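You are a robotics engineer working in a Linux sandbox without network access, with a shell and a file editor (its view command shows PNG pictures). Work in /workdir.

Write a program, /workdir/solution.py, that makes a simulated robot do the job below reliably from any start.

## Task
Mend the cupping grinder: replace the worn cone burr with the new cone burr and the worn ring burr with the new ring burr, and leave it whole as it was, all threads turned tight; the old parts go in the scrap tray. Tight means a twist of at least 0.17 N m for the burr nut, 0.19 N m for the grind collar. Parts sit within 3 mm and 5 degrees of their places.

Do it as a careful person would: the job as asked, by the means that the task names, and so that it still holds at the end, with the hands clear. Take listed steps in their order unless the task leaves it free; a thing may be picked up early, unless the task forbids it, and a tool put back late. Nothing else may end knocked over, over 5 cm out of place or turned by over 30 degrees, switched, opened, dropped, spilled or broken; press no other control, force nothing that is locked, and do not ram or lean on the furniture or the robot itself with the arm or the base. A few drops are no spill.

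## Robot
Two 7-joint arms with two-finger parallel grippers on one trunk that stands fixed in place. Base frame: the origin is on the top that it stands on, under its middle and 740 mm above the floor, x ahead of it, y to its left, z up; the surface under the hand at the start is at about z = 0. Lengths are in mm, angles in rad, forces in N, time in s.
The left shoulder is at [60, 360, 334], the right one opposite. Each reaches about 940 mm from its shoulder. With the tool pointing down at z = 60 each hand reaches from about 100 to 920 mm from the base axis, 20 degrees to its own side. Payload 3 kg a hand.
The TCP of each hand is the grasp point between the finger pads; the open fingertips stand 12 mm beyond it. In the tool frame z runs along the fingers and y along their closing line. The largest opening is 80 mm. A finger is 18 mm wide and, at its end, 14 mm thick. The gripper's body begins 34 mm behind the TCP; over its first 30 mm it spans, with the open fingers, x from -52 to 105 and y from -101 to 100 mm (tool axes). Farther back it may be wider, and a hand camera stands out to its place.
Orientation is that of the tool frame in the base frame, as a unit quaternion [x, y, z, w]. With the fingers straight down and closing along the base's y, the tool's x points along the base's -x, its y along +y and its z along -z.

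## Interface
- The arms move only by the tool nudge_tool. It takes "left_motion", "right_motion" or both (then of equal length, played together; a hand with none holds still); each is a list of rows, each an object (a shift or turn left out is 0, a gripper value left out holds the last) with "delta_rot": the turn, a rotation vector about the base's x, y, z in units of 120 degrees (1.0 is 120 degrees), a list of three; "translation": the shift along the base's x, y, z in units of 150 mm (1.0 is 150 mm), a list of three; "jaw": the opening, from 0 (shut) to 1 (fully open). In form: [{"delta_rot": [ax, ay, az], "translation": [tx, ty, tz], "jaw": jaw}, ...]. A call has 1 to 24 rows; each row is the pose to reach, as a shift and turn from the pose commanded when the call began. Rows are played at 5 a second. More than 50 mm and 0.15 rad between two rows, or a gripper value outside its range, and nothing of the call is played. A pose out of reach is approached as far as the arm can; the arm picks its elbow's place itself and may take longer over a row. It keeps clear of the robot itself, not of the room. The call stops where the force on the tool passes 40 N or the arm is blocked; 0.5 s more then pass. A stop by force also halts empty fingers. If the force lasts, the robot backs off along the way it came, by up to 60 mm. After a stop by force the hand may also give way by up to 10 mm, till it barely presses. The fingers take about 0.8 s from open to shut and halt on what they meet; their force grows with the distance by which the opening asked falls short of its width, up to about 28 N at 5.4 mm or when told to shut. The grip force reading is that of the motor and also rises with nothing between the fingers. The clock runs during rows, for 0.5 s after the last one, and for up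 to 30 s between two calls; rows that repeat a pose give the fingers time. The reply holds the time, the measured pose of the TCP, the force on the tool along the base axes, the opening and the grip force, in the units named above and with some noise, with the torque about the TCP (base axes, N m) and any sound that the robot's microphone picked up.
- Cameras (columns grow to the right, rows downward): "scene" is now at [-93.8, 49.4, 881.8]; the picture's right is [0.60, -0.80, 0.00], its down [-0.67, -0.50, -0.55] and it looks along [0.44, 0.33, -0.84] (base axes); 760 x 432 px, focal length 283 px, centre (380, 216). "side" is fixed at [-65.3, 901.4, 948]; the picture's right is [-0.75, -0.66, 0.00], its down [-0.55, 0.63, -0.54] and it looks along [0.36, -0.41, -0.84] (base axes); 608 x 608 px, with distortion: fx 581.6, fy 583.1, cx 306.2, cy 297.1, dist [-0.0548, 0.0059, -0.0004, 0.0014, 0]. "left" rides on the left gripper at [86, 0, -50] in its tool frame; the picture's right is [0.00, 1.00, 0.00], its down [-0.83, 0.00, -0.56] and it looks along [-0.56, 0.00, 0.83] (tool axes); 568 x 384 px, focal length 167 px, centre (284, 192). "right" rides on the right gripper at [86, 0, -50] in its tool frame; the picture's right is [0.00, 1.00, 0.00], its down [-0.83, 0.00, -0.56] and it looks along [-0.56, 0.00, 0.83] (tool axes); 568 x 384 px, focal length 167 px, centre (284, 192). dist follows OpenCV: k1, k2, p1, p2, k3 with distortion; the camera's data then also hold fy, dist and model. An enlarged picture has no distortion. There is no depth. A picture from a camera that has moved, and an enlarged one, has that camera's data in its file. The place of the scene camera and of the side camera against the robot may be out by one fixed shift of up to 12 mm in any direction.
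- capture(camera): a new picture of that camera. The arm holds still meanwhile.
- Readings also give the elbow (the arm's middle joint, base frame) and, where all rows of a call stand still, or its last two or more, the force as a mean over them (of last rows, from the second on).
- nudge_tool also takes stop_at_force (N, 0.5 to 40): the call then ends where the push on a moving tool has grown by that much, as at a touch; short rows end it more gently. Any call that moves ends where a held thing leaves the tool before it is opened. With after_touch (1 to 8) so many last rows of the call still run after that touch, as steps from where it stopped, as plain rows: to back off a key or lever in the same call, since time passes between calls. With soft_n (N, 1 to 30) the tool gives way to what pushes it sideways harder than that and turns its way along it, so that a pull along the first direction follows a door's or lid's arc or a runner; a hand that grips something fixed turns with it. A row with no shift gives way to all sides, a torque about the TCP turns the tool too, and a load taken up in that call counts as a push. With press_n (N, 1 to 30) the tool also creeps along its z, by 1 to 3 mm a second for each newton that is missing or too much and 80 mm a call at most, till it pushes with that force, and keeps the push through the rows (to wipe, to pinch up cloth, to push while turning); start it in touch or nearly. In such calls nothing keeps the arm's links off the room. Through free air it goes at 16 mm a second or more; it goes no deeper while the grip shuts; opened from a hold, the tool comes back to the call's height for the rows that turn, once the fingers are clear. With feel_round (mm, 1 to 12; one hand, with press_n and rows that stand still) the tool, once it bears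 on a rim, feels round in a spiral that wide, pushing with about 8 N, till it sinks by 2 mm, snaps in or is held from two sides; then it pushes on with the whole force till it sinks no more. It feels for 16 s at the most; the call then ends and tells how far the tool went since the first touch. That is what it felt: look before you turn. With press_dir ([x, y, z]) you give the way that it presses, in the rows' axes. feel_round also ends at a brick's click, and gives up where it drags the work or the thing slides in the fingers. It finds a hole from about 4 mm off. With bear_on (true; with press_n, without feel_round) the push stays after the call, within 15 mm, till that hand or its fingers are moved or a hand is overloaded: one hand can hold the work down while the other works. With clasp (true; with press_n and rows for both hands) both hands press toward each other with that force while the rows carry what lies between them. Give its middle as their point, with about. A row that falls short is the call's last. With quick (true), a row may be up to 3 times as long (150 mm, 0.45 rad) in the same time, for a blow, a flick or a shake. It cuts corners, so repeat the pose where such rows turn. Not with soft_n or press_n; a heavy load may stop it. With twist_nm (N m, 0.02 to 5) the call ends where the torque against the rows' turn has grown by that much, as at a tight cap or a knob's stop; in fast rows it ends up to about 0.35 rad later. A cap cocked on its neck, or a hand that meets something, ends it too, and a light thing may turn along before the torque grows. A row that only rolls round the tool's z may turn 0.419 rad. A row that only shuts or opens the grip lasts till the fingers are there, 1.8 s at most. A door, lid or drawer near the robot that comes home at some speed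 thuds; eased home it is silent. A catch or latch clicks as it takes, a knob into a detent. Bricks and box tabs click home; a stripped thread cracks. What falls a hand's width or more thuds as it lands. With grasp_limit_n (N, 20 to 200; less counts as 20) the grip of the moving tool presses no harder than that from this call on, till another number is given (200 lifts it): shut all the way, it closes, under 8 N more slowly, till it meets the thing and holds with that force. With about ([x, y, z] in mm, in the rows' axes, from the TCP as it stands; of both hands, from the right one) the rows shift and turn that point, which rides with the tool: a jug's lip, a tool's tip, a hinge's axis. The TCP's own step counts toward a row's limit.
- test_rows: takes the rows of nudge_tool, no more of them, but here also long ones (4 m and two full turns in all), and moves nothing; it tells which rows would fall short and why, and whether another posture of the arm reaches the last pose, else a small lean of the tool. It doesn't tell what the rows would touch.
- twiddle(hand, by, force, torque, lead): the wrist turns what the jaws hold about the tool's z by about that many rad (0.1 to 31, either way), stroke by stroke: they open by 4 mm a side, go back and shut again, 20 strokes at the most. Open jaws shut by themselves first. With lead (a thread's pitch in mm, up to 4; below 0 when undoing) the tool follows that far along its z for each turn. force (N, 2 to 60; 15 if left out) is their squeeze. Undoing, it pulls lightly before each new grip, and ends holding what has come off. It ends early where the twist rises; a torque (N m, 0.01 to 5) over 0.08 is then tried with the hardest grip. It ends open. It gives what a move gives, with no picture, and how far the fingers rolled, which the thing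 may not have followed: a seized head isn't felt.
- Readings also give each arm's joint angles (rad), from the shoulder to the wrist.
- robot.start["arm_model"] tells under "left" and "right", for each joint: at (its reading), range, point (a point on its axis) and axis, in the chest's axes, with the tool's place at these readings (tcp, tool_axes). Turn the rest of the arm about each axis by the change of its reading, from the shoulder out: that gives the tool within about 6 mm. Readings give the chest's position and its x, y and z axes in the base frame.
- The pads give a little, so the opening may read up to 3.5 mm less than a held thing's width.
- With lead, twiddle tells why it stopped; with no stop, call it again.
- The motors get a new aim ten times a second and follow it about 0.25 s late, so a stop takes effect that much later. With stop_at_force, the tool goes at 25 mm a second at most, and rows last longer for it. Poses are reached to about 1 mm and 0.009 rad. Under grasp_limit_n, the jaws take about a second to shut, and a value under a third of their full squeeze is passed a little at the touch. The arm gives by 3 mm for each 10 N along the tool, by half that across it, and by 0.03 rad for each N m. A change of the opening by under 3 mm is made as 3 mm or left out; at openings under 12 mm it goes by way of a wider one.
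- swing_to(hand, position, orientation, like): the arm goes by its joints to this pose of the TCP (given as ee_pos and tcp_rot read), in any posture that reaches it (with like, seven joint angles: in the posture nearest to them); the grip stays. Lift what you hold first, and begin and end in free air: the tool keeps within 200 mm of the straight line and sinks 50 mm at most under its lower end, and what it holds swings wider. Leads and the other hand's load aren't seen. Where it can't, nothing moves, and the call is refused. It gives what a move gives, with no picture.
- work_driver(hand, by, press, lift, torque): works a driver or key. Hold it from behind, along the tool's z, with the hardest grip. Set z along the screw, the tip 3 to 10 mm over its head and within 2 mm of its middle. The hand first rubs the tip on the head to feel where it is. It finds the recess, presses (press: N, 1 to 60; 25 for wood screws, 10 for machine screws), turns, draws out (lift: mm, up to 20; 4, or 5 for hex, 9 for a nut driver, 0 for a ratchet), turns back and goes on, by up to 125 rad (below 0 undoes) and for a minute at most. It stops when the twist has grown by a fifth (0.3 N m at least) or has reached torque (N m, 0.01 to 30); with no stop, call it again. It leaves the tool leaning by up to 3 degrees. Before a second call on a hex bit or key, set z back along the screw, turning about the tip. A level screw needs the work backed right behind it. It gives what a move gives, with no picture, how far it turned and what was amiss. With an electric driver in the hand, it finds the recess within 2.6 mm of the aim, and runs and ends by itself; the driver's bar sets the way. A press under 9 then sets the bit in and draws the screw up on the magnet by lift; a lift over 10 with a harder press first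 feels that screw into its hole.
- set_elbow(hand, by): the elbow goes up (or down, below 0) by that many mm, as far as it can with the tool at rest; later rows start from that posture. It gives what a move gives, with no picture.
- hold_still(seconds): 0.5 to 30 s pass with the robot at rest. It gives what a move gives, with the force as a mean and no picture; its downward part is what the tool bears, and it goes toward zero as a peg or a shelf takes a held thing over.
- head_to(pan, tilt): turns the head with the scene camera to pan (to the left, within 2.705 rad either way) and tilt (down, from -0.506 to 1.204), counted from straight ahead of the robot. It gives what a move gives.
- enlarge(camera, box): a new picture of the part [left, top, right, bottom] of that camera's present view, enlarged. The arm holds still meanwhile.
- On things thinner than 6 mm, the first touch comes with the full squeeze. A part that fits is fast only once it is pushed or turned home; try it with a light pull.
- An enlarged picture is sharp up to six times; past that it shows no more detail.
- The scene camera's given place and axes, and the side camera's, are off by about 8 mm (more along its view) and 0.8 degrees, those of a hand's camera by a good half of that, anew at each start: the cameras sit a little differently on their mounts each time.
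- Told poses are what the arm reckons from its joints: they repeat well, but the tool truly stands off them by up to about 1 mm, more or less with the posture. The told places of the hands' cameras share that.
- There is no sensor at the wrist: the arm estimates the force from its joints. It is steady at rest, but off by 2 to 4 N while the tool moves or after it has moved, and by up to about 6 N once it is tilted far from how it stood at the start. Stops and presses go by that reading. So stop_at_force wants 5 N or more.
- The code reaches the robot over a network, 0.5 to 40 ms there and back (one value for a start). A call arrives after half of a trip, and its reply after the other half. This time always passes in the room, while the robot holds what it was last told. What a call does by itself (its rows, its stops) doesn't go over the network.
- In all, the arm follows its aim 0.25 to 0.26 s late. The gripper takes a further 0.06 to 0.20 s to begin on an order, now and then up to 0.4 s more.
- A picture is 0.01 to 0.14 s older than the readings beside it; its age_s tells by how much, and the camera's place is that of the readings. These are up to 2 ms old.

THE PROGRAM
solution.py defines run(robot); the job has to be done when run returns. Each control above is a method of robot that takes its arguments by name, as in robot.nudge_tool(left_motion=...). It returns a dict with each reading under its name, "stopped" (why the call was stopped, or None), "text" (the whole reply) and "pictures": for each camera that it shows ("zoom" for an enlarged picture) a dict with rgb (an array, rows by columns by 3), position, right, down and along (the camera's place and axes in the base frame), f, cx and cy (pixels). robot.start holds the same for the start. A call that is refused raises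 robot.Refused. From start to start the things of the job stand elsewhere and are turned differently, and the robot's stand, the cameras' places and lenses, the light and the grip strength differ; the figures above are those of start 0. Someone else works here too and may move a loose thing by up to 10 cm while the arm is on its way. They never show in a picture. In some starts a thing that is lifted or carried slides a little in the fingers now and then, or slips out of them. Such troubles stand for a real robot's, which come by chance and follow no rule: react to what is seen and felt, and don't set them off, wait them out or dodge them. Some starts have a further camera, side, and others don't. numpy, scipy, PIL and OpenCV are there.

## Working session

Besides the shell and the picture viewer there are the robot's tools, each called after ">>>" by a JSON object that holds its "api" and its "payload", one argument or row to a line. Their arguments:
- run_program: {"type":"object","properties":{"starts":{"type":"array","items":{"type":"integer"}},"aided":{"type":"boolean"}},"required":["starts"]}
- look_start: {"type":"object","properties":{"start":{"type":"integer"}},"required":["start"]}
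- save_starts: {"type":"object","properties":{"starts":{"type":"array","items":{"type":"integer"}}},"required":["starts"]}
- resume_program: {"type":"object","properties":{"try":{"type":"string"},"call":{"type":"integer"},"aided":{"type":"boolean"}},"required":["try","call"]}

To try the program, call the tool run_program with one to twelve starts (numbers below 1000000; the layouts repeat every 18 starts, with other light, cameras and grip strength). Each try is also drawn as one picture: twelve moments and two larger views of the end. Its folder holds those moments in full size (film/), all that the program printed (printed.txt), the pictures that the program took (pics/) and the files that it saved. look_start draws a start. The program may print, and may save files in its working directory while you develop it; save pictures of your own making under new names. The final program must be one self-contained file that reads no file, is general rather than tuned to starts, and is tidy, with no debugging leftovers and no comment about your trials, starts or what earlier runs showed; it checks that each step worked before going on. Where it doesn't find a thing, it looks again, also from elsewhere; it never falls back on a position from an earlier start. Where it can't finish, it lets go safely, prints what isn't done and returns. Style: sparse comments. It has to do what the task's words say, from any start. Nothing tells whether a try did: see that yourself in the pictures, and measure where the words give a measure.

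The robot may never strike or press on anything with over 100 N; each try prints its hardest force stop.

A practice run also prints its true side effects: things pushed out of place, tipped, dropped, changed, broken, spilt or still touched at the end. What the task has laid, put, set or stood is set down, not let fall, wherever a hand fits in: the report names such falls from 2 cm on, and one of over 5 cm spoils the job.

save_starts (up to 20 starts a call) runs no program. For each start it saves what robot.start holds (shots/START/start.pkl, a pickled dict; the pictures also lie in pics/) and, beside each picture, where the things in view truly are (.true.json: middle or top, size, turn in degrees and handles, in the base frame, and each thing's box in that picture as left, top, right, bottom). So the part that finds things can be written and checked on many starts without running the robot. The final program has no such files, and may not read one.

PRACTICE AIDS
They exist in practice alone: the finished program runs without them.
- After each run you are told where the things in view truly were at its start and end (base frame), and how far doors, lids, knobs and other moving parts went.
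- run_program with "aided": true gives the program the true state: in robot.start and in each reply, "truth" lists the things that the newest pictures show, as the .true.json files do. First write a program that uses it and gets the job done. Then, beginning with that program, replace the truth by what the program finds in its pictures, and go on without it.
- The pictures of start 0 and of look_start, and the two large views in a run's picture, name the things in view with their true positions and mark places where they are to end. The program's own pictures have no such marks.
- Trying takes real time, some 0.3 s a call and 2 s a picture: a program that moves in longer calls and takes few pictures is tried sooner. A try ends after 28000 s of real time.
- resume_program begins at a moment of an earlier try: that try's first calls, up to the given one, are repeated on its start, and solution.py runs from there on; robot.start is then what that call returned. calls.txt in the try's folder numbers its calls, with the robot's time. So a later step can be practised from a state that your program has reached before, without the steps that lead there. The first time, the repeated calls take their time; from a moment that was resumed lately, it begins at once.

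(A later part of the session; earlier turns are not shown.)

View /workdir/pics/m.png

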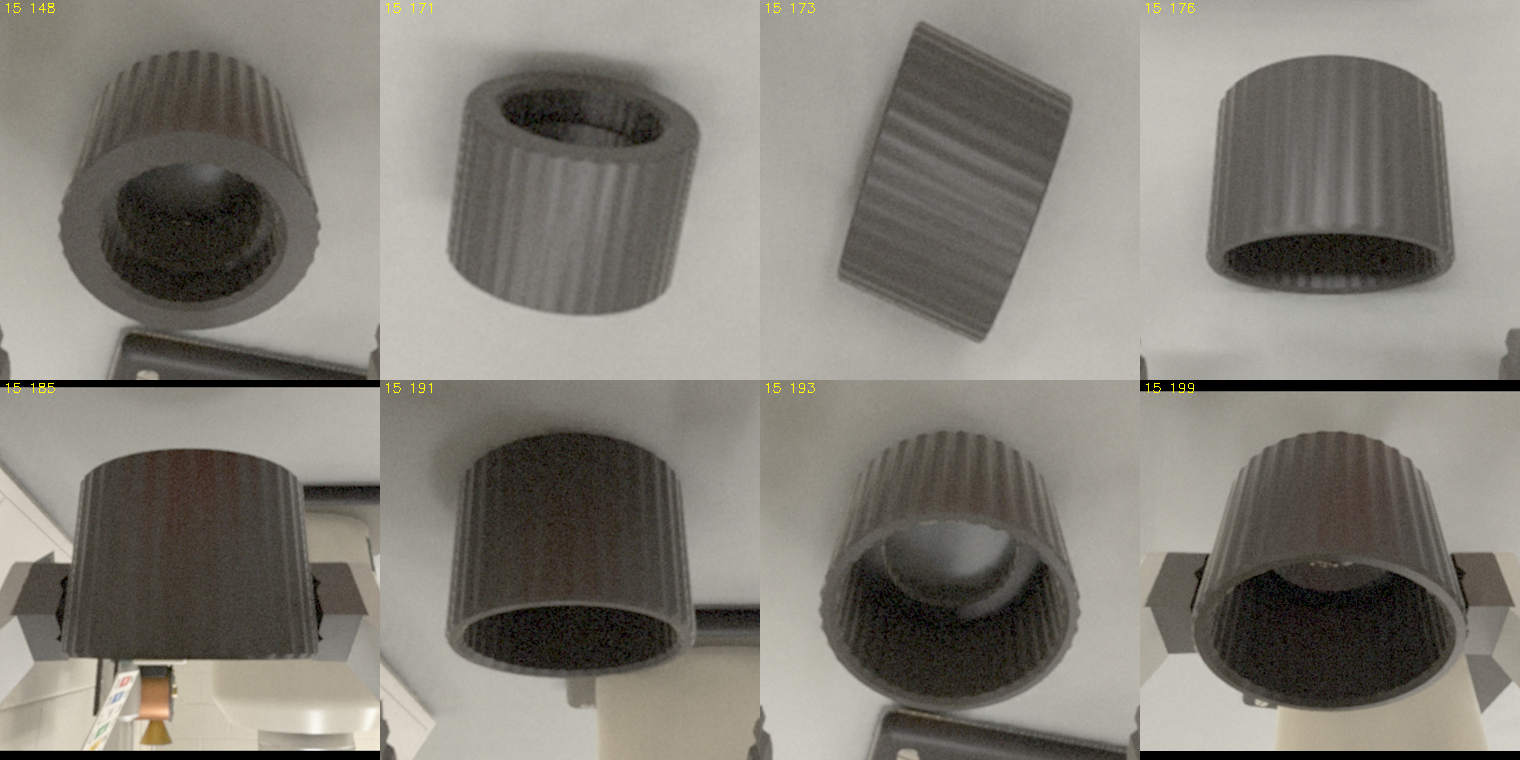

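```bash
cd /workdir; wc -l src/*; cat src/a_head.py src/b_parts.py
```

```text
   95 src/a_head.py
  150 src/b_parts.py
  297 src/c_vision.py
  116 src/d_kin.py
  252 src/e_arm.py
  173 src/f_room.py
  572 src/g_job.py
 1655 total
"""Replace both burrs of the cupping grinder.

The grinder is taken apart from the top, the worn burrs go to the scrap tray and the
parts are fitted in the order of the leaflet. All parts are round, so each is found
by matching its outline in the pictures. Lengths are in mm, angles in rad.
"""
import copy
from contextlib import suppress
from dataclasses import dataclass, field
from functools import partial
from itertools import islice, product
from operator import itemgetter

import cv2
import numpy as np
from scipy.ndimage import gaussian_filter1d
from scipy.optimize import least_squares
from scipy.sparse.csgraph import dijkstra
from scipy.spatial import KDTree
from scipy.spatial.transform import Rotation

TURN = 2 * np.pi
UP = np.array([0.0, 0.0, 1.0])


class Trouble(Exception):
    """A step did not work."""


class OutOfReach(Trouble):
    """The arm cannot get there."""


# ---------------------------------------------------------------- geometry

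def norm(v):
    return np.linalg.norm(v, axis=-1)


def unit(v):
    return v / np.maximum(norm(v), 1e-12)[..., None]


def dot(a, b):
    return (a * b).sum(-1)


def wrap(angle, period=TURN):
    return (angle + period / 2) % period - period / 2


def spin(axis, angle):
    return Rotation.from_rotvec(np.asarray(angle, float)[..., None] * axis).as_matrix()


def turn_of(rot):
    return Rotation.from_matrix(rot).as_rotvec()


def swivel(u, v):
    """The smallest rotation that takes direction u to v."""
    return Rotation.align_vectors(v, u)[0].as_matrix()


def angle_between(u, v):
    return np.arccos(np.clip(dot(u, v), -1, 1))


def angle_about(w, u, v):
    return np.arctan2(dot(np.cross(u, v), w), dot(u, v) - dot(u, w) * dot(v, w))


def heading(angle):
    angle = np.asarray(angle, float)
    return np.stack([np.cos(angle), np.sin(angle), 0 * angle], -1)


def at_height(point, z):
    return np.array([point[0], point[1], z], float)


def grid(centre, radius, step):
    ticks = np.arange(-(radius // step), radius // step + 1) * step
    return centre + np.stack(np.meshgrid(ticks, ticks, [0.0], indexing="ij"), -1)[:, :, 0]


def tool_down(yaw, lean=0.0):
    """Tool frame with the fingers down, leaning about their closing line."""
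    return spin(UP, yaw) @ np.diag([-1.0, 1.0, -1.0]) @ spin(np.array([0.0, 1.0, 0.0]), lean)


def yaw_of(rot):
    return np.arctan2(-rot[0, 1], rot[1, 1])


# ---------------------------------------------------------------- parts

# Least and most (brightness, red over green, green over blue) against the camera's usual colour.
TINTS = {"steel": ((0.33, 0.80, 0.70), (9.0, 1.17, 1.25)), "rust": ((0.08, 1.11, 0.95), (0.95, 1.65, 1.55)),
         "brass": ((0.22, 0.98, 1.35), (9.0, 1.70, 9.00)), "black": ((0.00, 0.85, 0.80), (0.55, 1.17, 1.22)),
         "dark": ((0.00, 0.93, 0.82), (0.8, 1.45, 1.40)), "amber": ((0.22, 1.01, 0.97), (1.20, 1.50, 1.50))}


@dataclass(eq=False)
class Part:
    name: str
    colour: str
    profile: list       # section through the part as (radius, height), anticlockwise
    rims: list          # circles that show as edges, the plainest first
    rests: tuple        # tilts at which it lies still
    seat: float         # height of its foot on the finished grinder
    entry: float        # height of its foot where it meets what it fits onto
    grip: float         # height of the TCP over its foot
    width: float        # between the fingers
    wall: float = 0.0   # radius of the wall to pinch, if too wide for the jaws
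    pitch: float = 0.0
    turns: float = 0.0  # from the thread's start to its seat, at the least
    lugs: bool = False
    twofaced: bool = False  # looks the same either way up
    plain: float = 0.52  # share of its outline that must show for it to count as found

    def __post_init__(self):
        self.section = np.array(self.profile, float)
        self.radius, self.height = self.section.max(0)
        self.face, self.sole = self.rims[0][1], self.section[1, 0]
        self.size = np.hypot(self.radius, self.height / 2)
        self.worn = self.colour == "rust"
        self.body = np.zeros((int(self.height * 10) + 12, int(self.radius * 10) + 12), np.uint8)
        cv2.fillPoly(self.body, [np.round(self.section * 10 + [0, 5]).astype(np.int32)], 1)
        self.body = cv2.erode(self.body, np.ones((5, 5), np.uint8))
        out, runs = heading(np.arange(24) * TURN / 24), np.roll(self.section, -1, 0) - self.section
        bands = [(*(start + share * run), *unit(run)) for start, run in zip(self.section, runs) if norm(run) > 2.5
                 for share in (0.3, 0.7)]
        self.skin = np.concatenate([(r * out + z * UP, dz * out - dr * UP) for r, z, dr, dz in bands], 1)   # points, normals

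    def contains(self, points):
        row = np.clip(points[..., 2] * 10 + 5.5, 0, self.body.shape[0] - 1).astype(int)
        col = np.clip(norm(points[..., :2]) * 10 + 0.5, 0, self.body.shape[1] - 1).astype(int)
        return self.body[row, col] > 0

    def extent(self, tilt):
        """How far it reaches from its foot along a line at that angle to its axis."""
        return (self.section @ [abs(np.sin(tilt)), np.cos(tilt)]).max()

    def middle(self, pose):
        return pose.foot + pose.axis * self.height / 2

    def under(self, pose):
        """The point of the floor that it rests on, under its middle."""
        return at_height(self.middle(pose), pose.foot[2] - self.extent(np.pi - pose.tilt))

    def set_on(self, pose, place):
        return pose.shifted(place - self.under(pose))

    def resting(self, place, tilts):
        """The poses in which it may lie at place."""
        return [self.set_on(Pose(np.zeros(3), UP * np.cos(tilt) + way * np.sin(tilt), np.cross(UP, way)), place)
                for tilt in tilts for way in heading(np.arange(32 if np.sin(tilt) > 0.01 else 1) * TURN / 32)]

    def facing(self, pose, way, eye):
        """The pose with the top toward way, if the part's looks leave that open, as a drum's do from the side."""
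        sidelong = np.pi / 2 in self.rests and abs(unit(eye - self.middle(pose)) @ pose.axis) < 0.45
        return self.flipped(pose) if (self.twofaced or sidelong) and pose.axis @ way < 0 else pose

    def flipped(self, pose):
        return Pose(pose.foot + self.height * pose.axis, -pose.axis, pose.lug)

    def hold(self, pose, rot=None):
        """The point that the pads take it at, its width there and the radius of the wall, if that is pinched."""
        if rot is not None and abs(rot[:, 1] @ pose.axis) > 0.2:
            slant = angle_between(rot[:, 1], pose.axis)
            return self.middle(pose) + max(self.radius - 13, 0) * UP, self.extent(slant) + self.extent(np.pi - slant), 0.0
        height = min(self.grip, self.height - 3)
        if pose.tilt > 2.4:
            return pose.foot + (self.height - height) * pose.axis, 2 * self.sole, 0.0
        return pose.foot + height * pose.axis, self.width, self.wall


def cone_burr(name, colour):
    return Part(name, colour, [(4.3, 0), (14.4, 0), (14.4, 1.5), (9, 10.7), (9, 22), (4.3, 22)],
                [(9, 22), (4.3, 22), (14.4, 1.5), (9, 10.7), (4.3, 0)], (0, 1.83, np.pi),
                seat=129, entry=162, grip=24.5, width=18)


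def ring_burr(name, colour):
    return Part(name, colour, [(16.35, 0), (20.85, 0), (22, 1.2), (22, 22), (16.9, 22), (13.4, 11)],
                [(22, 22), (16.9, 22), (20.85, 0), (16.35, 0), (13.4, 11)], (0, np.pi / 2, np.pi),
                seat=129, entry=165, grip=24.5, width=43.6, lugs=True)


NEW_CONE, WORN_CONE = cone_burr("new cone burr", "steel"), cone_burr("worn cone burr", "rust")
NEW_RING, WORN_RING = ring_burr("new ring burr", "steel"), ring_burr("worn ring burr", "rust")
NUT = Part("burr nut", "brass", [(4.3, 0), (10.6, 0), (11.1, 0.6), (11.1, 13.4), (10.6, 14), (4.3, 14)],
           [(10.6, 14), (4.3, 14), (10.6, 0), (4.3, 0)], (0, np.pi / 2, np.pi),
           seat=151, entry=162, grip=13.5, width=22, pitch=1.25, turns=5.9, twofaced=True, plain=0.6)
COLLAR = Part("grind collar", "black",
              [(25, 0), (28.6, 0), (29.3, 0.7), (29.3, 40.3), (28.65, 41), (21.8, 41), (20.4, 39.3), (20.4, 28), (25, 28)],
              [(28.65, 41), (21.8, 41), (20.4, 39.3), (29.3, 0.7), (26, 0)], (0, np.pi / 2, np.pi),
              seat=123, entry=165, grip=33, width=58, pitch=2.0, turns=2.9, plain=0.48)
HOPPER = Part("bean hopper", "amber",
              [(16.5, 0), (19.5, 0), (19.5, 28), (45, 57.5), (45, 84.3), (42, 84.3), (42, 57.5), (16.5, 28.5)],
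              [(45, 84.3), (42, 84.3), (45, 57.5), (16.5, 28.5), (19.5, 0)], (0, 1.15, np.pi),
              seat=154, entry=165, grip=77, width=3, wall=43.5, plain=0.42)
LID = Part("hopper lid", "dark", [(0, 0), (40.5, 0), (40.5, 7), (46, 7), (46, 10), (11.1, 12.4), (11.1, 26.3), (9.8, 28), (0, 28)],
           [(45.9, 10), (11.1, 12.4), (11.1, 26.3), (45.8, 7)], (0,),
           seat=231, entry=238, grip=25.5, width=22, plain=0.6)

TAKE_OFF = (LID, HOPPER, COLLAR, WORN_RING, NUT, WORN_CONE)
PUT_ON = (NEW_CONE, NUT, NEW_RING, COLLAR, HOPPER, LID)
LUG_EDGES = np.array([[(25.1, 3.75, 9.5), (25.1, -3.75, 9.5)]]
                     + [[(25.1, side, 9.5), end] for side in (3.75, -3.75) for end in ((21.9, side, 9.5), (25.1, side, 3.5))])
TRAY_SIZE, TRAY_FLOOR, TRAY_RIM = np.array([124.0, 94.0]), 4.0, 22.0
LEAFLET_WIDTH, LEAFLET_HEIGHT, LEAFLET_LEAN = 420.0, 297.0, 0.47


@dataclass
class Pose:
    """Where a part is: the middle of its foot, its axis and, for a ring burr, its lugs' line."""
    foot: np.ndarray
    axis: np.ndarray = field(default_factory=UP.copy)
    lug: np.ndarray = field(default_factory=lambda: heading(0.0))

    def moved(self, rot, shift):
        return Pose(rot @ self.foot + shift, rot @ self.axis, rot @ self.lug)

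    def shifted(self, shift):
        return Pose(self.foot + shift, self.axis, self.lug)

    @property
    def frame(self):
        side = np.cross(self.axis, self.lug)
        side = unit(side if norm(side) > 0.1 else np.cross(self.axis, UP))
        return np.column_stack([np.cross(side, self.axis), side, self.axis])

    @property
    def tilt(self):
        return angle_between(self.axis, UP)

    @property
    def askew(self):
        return np.sin(self.tilt) > 0.14

    @property
    def on_grinder(self):
        return self.foot[2] > 100
```

```bash
cd /workdir; cat src/c_vision.py
```

```text
# ---------------------------------------------------------------- vision

class View:
    """A picture with its camera; hand is (position, frame, opening) if fingers show in it."""

    def __init__(self, picture, mount=None, hand=None, ground=None):
        self.image = cv2.GaussianBlur(picture["rgb"].astype(np.float32), (0, 0), 1.0)
        self.f, self.centre = picture["f"], np.array([picture["cx"], picture["cy"]]) - 0.5
        self.size = np.array(self.image.shape[1::-1])
        axes = np.column_stack([picture[key] for key in ("right", "down", "along")])
        self.told = np.array(picture["position"], float), Rotation.from_matrix(axes).as_matrix()
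        self.hand = hand
        self.ground = np.median(self.image, (0, 1)) if ground is None else ground
        self.remount(np.zeros(6) if mount is None else mount)

    def remount(self, mount):
        position, axes = self.told
        self.eye = position + axes @ mount[:3]
        self.axes = axes @ Rotation.from_rotvec(mount[3:]).as_matrix()

    def moved(self, rot, shift):
        view = copy.copy(self)
        view.eye, view.axes = rot @ self.eye + shift, rot @ self.axes
        view.told = rot @ self.told[0] + shift, rot @ self.told[1]
        return view

    def project(self, points):
        local = (points - self.eye) @ self.axes
        return local[..., :2] / np.maximum(local[..., 2:], 1.0) * self.f + self.centre

    def scale(self, point):
        return self.f / max((point - self.eye) @ self.axes[:, 2], 1.0)

    def shows(self, points, border=2):
        pixel = self.project(points)
        return ((pixel > border) & (pixel < self.size - 1 - border)).all(-1)

    def colours(self, pixel):
        grid = np.clip(pixel, -9, 9999).astype(np.float32).reshape(len(pixel), -1, 2)
        found = cv2.remap(self.image, grid, None, cv2.INTER_LINEAR, borderValue=(np.nan,) * 3)
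        return found.reshape(pixel.shape[:-1] + (3,))

    def from_above(self, middle, half, step):
        """The picture laid onto the level plane through middle, and the point of each pixel."""
        points = grid(middle, half, step)
        return self.colours(self.project(points)), points

    def behind_fingers(self, points):
        if self.hand is None:
            return np.zeros(len(points), bool)
        position, rot, opening = self.hand
        start, eye = (points - position) @ rot, (self.eye - position) @ rot
        ray = start[:, None] + np.linspace(0, 0.6, 40)[:, None] * (eye - start)[:, None]
        x, y, z = abs(ray[..., 0]), abs(ray[..., 1]) - opening / 2, ray[..., 2]
        pad = (x < 10) & (z < 13) & (z > -7) & (y > -0.6) & (y < 16)
        stem = (x < 12) & (z <= -7) & (y > 4) & (y < 27)
        return (pad | stem | ((x < 22) & (z < -33))).any(1)

    def edges(self, points, tangents, reach):
        """The edge next to each point, within reach pixels: its pixel, normal and whether it is clear."""
        pixel = self.project(points)
        along = unit(self.project(points + 0.05 * tangents) - pixel)
        normal = along[:, ::-1] * [1, -1]
        steps = np.arange(-np.ceil(reach) - 2, np.ceil(reach) + 2.1, 0.5)
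        line = pixel[:, None] + steps[:, None] * normal[:, None]
        strip = sum(self.colours(line + k * along[:, None]) for k in (-2, 0, 2)) / 3
        slope = np.nan_to_num(norm(strip[:, 2:] - strip[:, :-2]))
        left, mid, right = slope[:, :-2], slope[:, 1:-1], slope[:, 2:]
        offset = steps[2:-2] + 0.25 * (right - left) / np.maximum(2 * mid - left - right, 1e-6)
        floor = np.clip(2.5 * np.percentile(slope, 25), 1.2, 3.0)
        merit = ((mid >= left) & (mid > right) & (mid > floor)) * np.sqrt(mid) * np.exp(-(steps[2:-2] / reach) ** 2)
        best = np.arange(len(points)), merit.argmax(1)
        clear = merit[best] > 0
        return pixel + (offset[best] * clear)[:, None] * normal, normal, clear


def visible(view, part, pose, points, tangents):
    """Those of the part's own points that the camera sees, in the base frame."""
    frame = pose.frame
    eye = (view.eye - pose.foot) @ frame
    steps = np.geomspace(0.8, 2 * part.radius + part.height, 70)
    free = ~part.contains(points[:, None] + steps[:, None] * unit(eye - points)[:, None]).any(1)
    points, tangents = points[free] @ frame.T + pose.foot, tangents[free] @ frame.T
    keep = ~view.behind_fingers(points)
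    return points[keep], tangents[keep]


def outline(view, part, pose):
    """Points and tangents along the part's rims and flanks."""
    points, tangents = [], []
    for radius, height in part.rims:
        round_ = np.linspace(0, TURN, int(28 + 2 * radius), endpoint=False)
        points.append(radius * heading(round_) + height * UP)
        tangents.append(heading(round_ + np.pi / 2))
    eye = (view.eye - pose.foot) @ pose.frame
    for (r0, z0), (r1, z1) in zip(part.profile, part.profile[1:]):
        cosine = (r0 + (r1 - r0) * (eye[2] - z0) / max(z1 - z0, 1e-6)) / max(norm(eye[:2]), 1e-6)
        if z1 - z0 > 5 and abs(cosine) < 0.95:
            share = np.linspace(0.1, 0.9, int(4 + (z1 - z0) / 2))[:, None]
            for out in heading(np.arctan2(eye[1], eye[0]) + np.array([1, -1]) * np.arccos(cosine)):
                low, high = r0 * out + z0 * UP, r1 * out + z1 * UP
                points.append(low + share * (high - low))
                tangents.append(np.tile(unit(high - low), (len(share), 1)))
    return visible(view, part, pose, np.concatenate(points), np.concatenate(tangents))


def support(view, part, pose):
    """The share of the part's outline that lies on an edge; where its lines run together they count once."""
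    points, tangents = outline(view, part, pose)
    if len(points) < 8:
        return 0.0
    scale, pixel = view.scale(points[0]), view.project(points)
    slack = max(1.0, 0.3 * scale)
    edge, _, clear = view.edges(points, tangents, slack)
    crowd = KDTree(pixel).query_ball_point(pixel, 0.12 * part.size * scale, return_length=True)
    return float(np.average(clear * np.exp(-(norm(edge - pixel) / slack) ** 2), weights=1 / crowd))


def fit(view, part, pose, doubt, frame=np.eye(3)):
    """Draw the outline onto the edges, within the doubt in shift and turn along frame. Gives pose and support."""
    doubt, gone = np.maximum(doubt, 1e-4), np.zeros(6)
    for reach in (1.6, 1.0, 0.6, 0.4):
        points, tangents = outline(view, part, pose)
        if len(points) < 20:
            return pose, 0.0
        middle = pose.foot + part.face * pose.axis
        reach = max(reach * view.scale(middle), 1.5)
        target, normal, clear = view.edges(points, tangents, reach)
        pixel = view.project(points)
        miss = dot(target - pixel, normal)
        moves = [*frame.T, *(np.cross(axis, points - middle) for axis in frame.T)]
        slope = np.column_stack([dot(view.project(points + 1e-3 * move) - pixel, normal) * 1e3 for move in moves])
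        step = np.zeros(6)
        for spread in (1.0, 0.5, 0.25):
            weight = clear / (1 + ((miss - slope @ step) / (spread * reach)) ** 2) / 10
            step = np.linalg.solve(slope.T * weight @ slope + np.diag(doubt ** -2), slope.T * weight @ miss - gone / doubt ** 2)
        gone += step
        rot = Rotation.from_rotvec(frame @ step[3:]).as_matrix()
        pose = pose.moved(rot, middle + frame @ step[:3] - rot @ middle)
    return pose, support(view, part, pose)


def edge_field(view, middle, half, step):
    """The edges in the level plane through middle, as complex numbers of twice their direction."""
    picture = np.sqrt(view.from_above(middle, half, step)[0] + 8)
    slope = cv2.Sobel(picture, cv2.CV_32F, 0, 1) + 1j * cv2.Sobel(picture, cv2.CV_32F, 1, 0)
    edge = np.nan_to_num((slope ** 2).sum(-1))
    edge /= abs(edge) + 12 * np.median(abs(edge[edge != 0]) if edge.any() else 1) ** 0.5 * 0.2
    return [cv2.GaussianBlur(np.float32(side), (0, 0), 0.8) for side in (edge.real, edge.imag)]


def likely(view, part, poses, half):
    """Each pose with the level shift within half that lays its outline best on edges, and how well."""
    middle = np.mean([pose.foot + part.face * pose.axis for pose in poses], 0)
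    step = float(np.clip(1 / view.scale(middle), 0.6, 1.5))
    shapes = []
    for pose in poses:
        points, tangents = outline(view, part, pose)
        rays = np.stack([points, points + 0.1 * tangents]) - view.eye
        flat = view.eye + rays * (middle[2] - view.eye[2]) / rays[..., 2:]
        near = norm(flat[0] - points) < 3 * part.radius + part.height
        shapes.append((np.round((flat[0, near] - middle)[:, :2] / step).astype(int),
                       -(unit(flat[1] - flat[0])[near] @ [1, 1j, 0]) ** 2))
    shift = int(half / step)
    border = max(abs(cells).max(initial=0) for cells, _ in shapes)
    real, imag = edge_field(view, middle, (shift + border + 0.5) * step, step)
    found = []
    for pose, (cells, normals) in zip(poses, shapes):
        merit = np.zeros((2 * shift + 1,) * 2, np.float32)
        for (x, y), normal in zip(cells + border, normals.tolist()):
            window = np.s_[x:x + len(merit), y:y + len(merit)]
            merit += real[window] * normal.real + imag[window] * normal.imag
        best = np.array(np.unravel_index(merit.argmax(), merit.shape))
        found.append((pose.shifted(at_height((best - shift) * step, 0)), merit.max() / (len(cells) + 20)))
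    return found


def has_tint(view, part, pose):
    """Whether the part's colour shows on the faces that it would turn to the camera."""
    points, normals = part.skin
    facing = dot(normals, unit((view.eye - pose.foot) @ pose.frame - points)) > 0.3
    points, _ = visible(view, part, pose, points[facing], normals[facing])
    points = points[view.shows(points)]
    if len(points) <= 8:
        return False
    colours = (view.colours(view.project(points)) + 6) / (view.ground + 6)
    tint = np.median(np.column_stack([colours.mean(1), colours[:, :2] / colours[:, 1:]]), 0)
    least, most = TINTS[part.colour]
    return ((tint > least) & (tint < most)).all()


def polish(view, part, pose, doubt, frame):
    """The best of the fits from pose and from a little beside it, and its support."""
    shifts = np.concatenate([np.zeros((1, 3)), 2 * frame.T, -2 * frame.T])
    return max((fit(view, part, pose.shifted(shift), doubt, frame) for shift in shifts), key=itemgetter(1))


def match(view, part, poses, half, doubt, frame):
    """The pose that fits the picture best, starting from poses shifted by up to half, and its support."""
    by_tilt = {}
    for pose, _ in sorted(likely(view, part, poses, half), key=itemgetter(1), reverse=True):
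        by_tilt.setdefault(round(pose.tilt, 1), []).append(pose)
    starts = [pose for alike in by_tilt.values() for pose in islice(filter(partial(has_tint, view, part), alike[:200]), 6)]
    pose, merit = max((fit(view, part, pose, doubt, frame) for pose in starts), key=itemgetter(1), default=(None, 0))
    return polish(view, part, pose, doubt, frame) if merit > 0.2 else (None, 0)


def find_part(view, part, poses, half, need):
    """The part's pose, if it shows with the support needed within half of one of the poses."""
    pose, merit = match(view, part, poses, half, (3, 3, 2, 0.03, 0.03, 0.1), np.eye(3)) if poses else (None, 0)
    return pose if merit > need else None


def find_held(view, part, pose):
    """The pose of a part that may have slid or swung between the fingers, or None."""
    position, rot, _ = view.hand
    doubt = (2, 0.5, 2, 0.01, 0.06, 0)
    poses = [pose.moved(turn, position - turn @ position + slide * rot[:, 2])
             for turn in spin(rot[:, 1], [0, 0.15, -0.15, 0.3, -0.3, 0.5, -0.5]) for slide in (0, 4, 8, -4)]
    moved, merit = match(view, part, poses, 5, doubt, rot)
    pose, merit = max(polish(view, part, pose, doubt, rot), (moved, merit - 0.08), key=itemgetter(1))
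    return pose if merit > 0.35 else None


def redness(picture):
    red, green, blue = np.moveaxis(np.nan_to_num(picture) + 10, -1, 0)
    return red ** 2 / (green * blue) * np.minimum(blue / green, 1) ** 2


def find_lugs(view, pose, guess):
    """The ring burr's pose with the line of its lugs; the guessed line wins a near tie."""
    out = heading(np.arange(720) * TURN / 720) @ pose.frame.T
    frames = np.stack([out, np.cross(pose.axis, out), 0 * out + pose.axis], 1)
    points = pose.foot + np.einsum("ekj,ajx->aekx", np.linspace(*LUG_EDGES.swapaxes(0, 1), 7, axis=1)[:, 1:-1], frames)
    pixel = view.project(points)
    normal = unit(pixel[:, :, -1:] - pixel[:, :, :1])[..., ::-1] * [1, -1]
    levels = np.array([np.sqrt(view.colours(pixel + k * normal) + 8).mean(2) for k in range(-2, 3)])
    contrast = norm(np.nan_to_num(levels[2:] - levels[:-2])).max(0)
    shown = (out @ unit(view.eye - pose.foot) > -0.15) & ~view.behind_fingers(points[:, 0, 2])
    merit = np.exp(np.log(contrast + 0.02).mean(1)) * shown * np.where(abs(out @ guess) > 0.99, 1.2, 1)
    return Pose(pose.foot, pose.axis, out[gaussian_filter1d(merit.reshape(2, -1).max(0), 2, mode="wrap").argmax()])


def find_tray(view, near, half):
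    """The pose of the red tray, with its long side as lug, or None."""
    step = 1.5
    picture, points = view.from_above(at_height(near, TRAY_RIM), half, step)
    red = redness(picture)
    mask = cv2.morphologyEx(np.uint8(red > 2.2 * np.percentile(red, 25)), cv2.MORPH_CLOSE, np.ones((5, 5)))
    for contour in cv2.findContours(mask, cv2.RETR_EXTERNAL, cv2.CHAIN_APPROX_NONE)[0]:
        middle, sides, angle = cv2.minAreaRect(np.float32(points[contour[:, 0, 1], contour[:, 0, 0], :2]))
        excess = np.sort(sides)[::-1] - TRAY_SIZE
        if excess.min() > -6 and excess.max() < 24 and cv2.contourArea(contour) * step ** 2 > 0.7 * TRAY_SIZE.prod():
            tray = Pose(at_height(middle, 0), UP, heading(np.radians(angle + 90 * (sides[1] > sides[0]))))
            # The outer walls that face the camera widen the patch on that side.
            away = (tray.foot - view.eye) @ tray.frame[:, :2]
            return tray.shifted(tray.frame[:, :2] @ (np.clip(away / TRAY_SIZE, -1, 1) * excess / 2))
    return None


def find_leaflet(view, axis):
    """The middle of the leaflet's foot edge and the way it leans back, or None."""
    share = np.linspace(0.03, 0.97, 24)
    rim = np.concatenate([np.column_stack(pair) for side in (0, 1)
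                          for pair in ((share, 0 * share + side), (0 * share + side, share))])
    inward = (rim == 0) * 1.0 - (rim == 1)
    rim = (rim - [0.5, 0]) * [LEAFLET_WIDTH, LEAFLET_HEIGHT]
    best = np.array([axis[0] + 125, axis[1], 0.0])
    for span, gap in (((90, 180, 0.42), 16), ((18, 30, 0.08), 7), ((6, 8, 0.025), 3)):
        ticks = np.linspace(-1, 1, 15)
        tried = best + span * np.stack(np.meshgrid(ticks, ticks, ticks), -1).reshape(-1, 3)
        sheet = np.stack([heading(tried[:, 2] + np.pi / 2),
                          heading(tried[:, 2]) * np.sin(LEAFLET_LEAN) + UP * np.cos(LEAFLET_LEAN)], 1)
        inside, outside = (view.colours(view.project((rim + way * inward) @ sheet + (tried * [1, 1, 0])[:, None])).sum(-1)
                           for way in (gap, -gap))
        merit = np.clip(np.nan_to_num(np.log((inside + 30) / (outside + 30))), -0.1, 0.25).mean(1)
        best = tried[merit.argmax()]
    return (at_height(best, 0), heading(best[2])) if merit.max() > 0.08 else None


def is_rough(view, cells, radius):
    """For each point of the table, whether the view shows an edge or a pattern within radius."""
    around = cells[:, None] + np.linspace(0.3, 1, 24)[:, None] * radius * heading(np.arange(24) * 2.4)
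    level = np.log(view.colours(view.project(around)) + 10)
    return ~(np.ptp(level, axis=1).max(-1) < 0.16)


def solve_mount(sightings, height):
    """How the hand camera truly sits, from (view, place) of one point at a known height. Gives mount, point and misses."""
    def misses(x):
        return np.array([(axes @ (x[:3] + Rotation.from_rotvec(x[3:6]).apply(local)) + eye) - at_height(x[6:], height)
                         for (eye, axes), local in seen])

    seen = [(view.told, (place - view.eye) @ view.axes) for view, place in sightings]
    doubt = np.array([4, 4, 6, 0.007, 0.007, 0.007])
    x = least_squares(lambda x: np.append(x[:6] / doubt, misses(x) / 0.4), [0] * 6 + [*sightings[0][1][:2]], x_scale="jac").x
    return x[:6], at_height(x[6:], height), misses(x)
```

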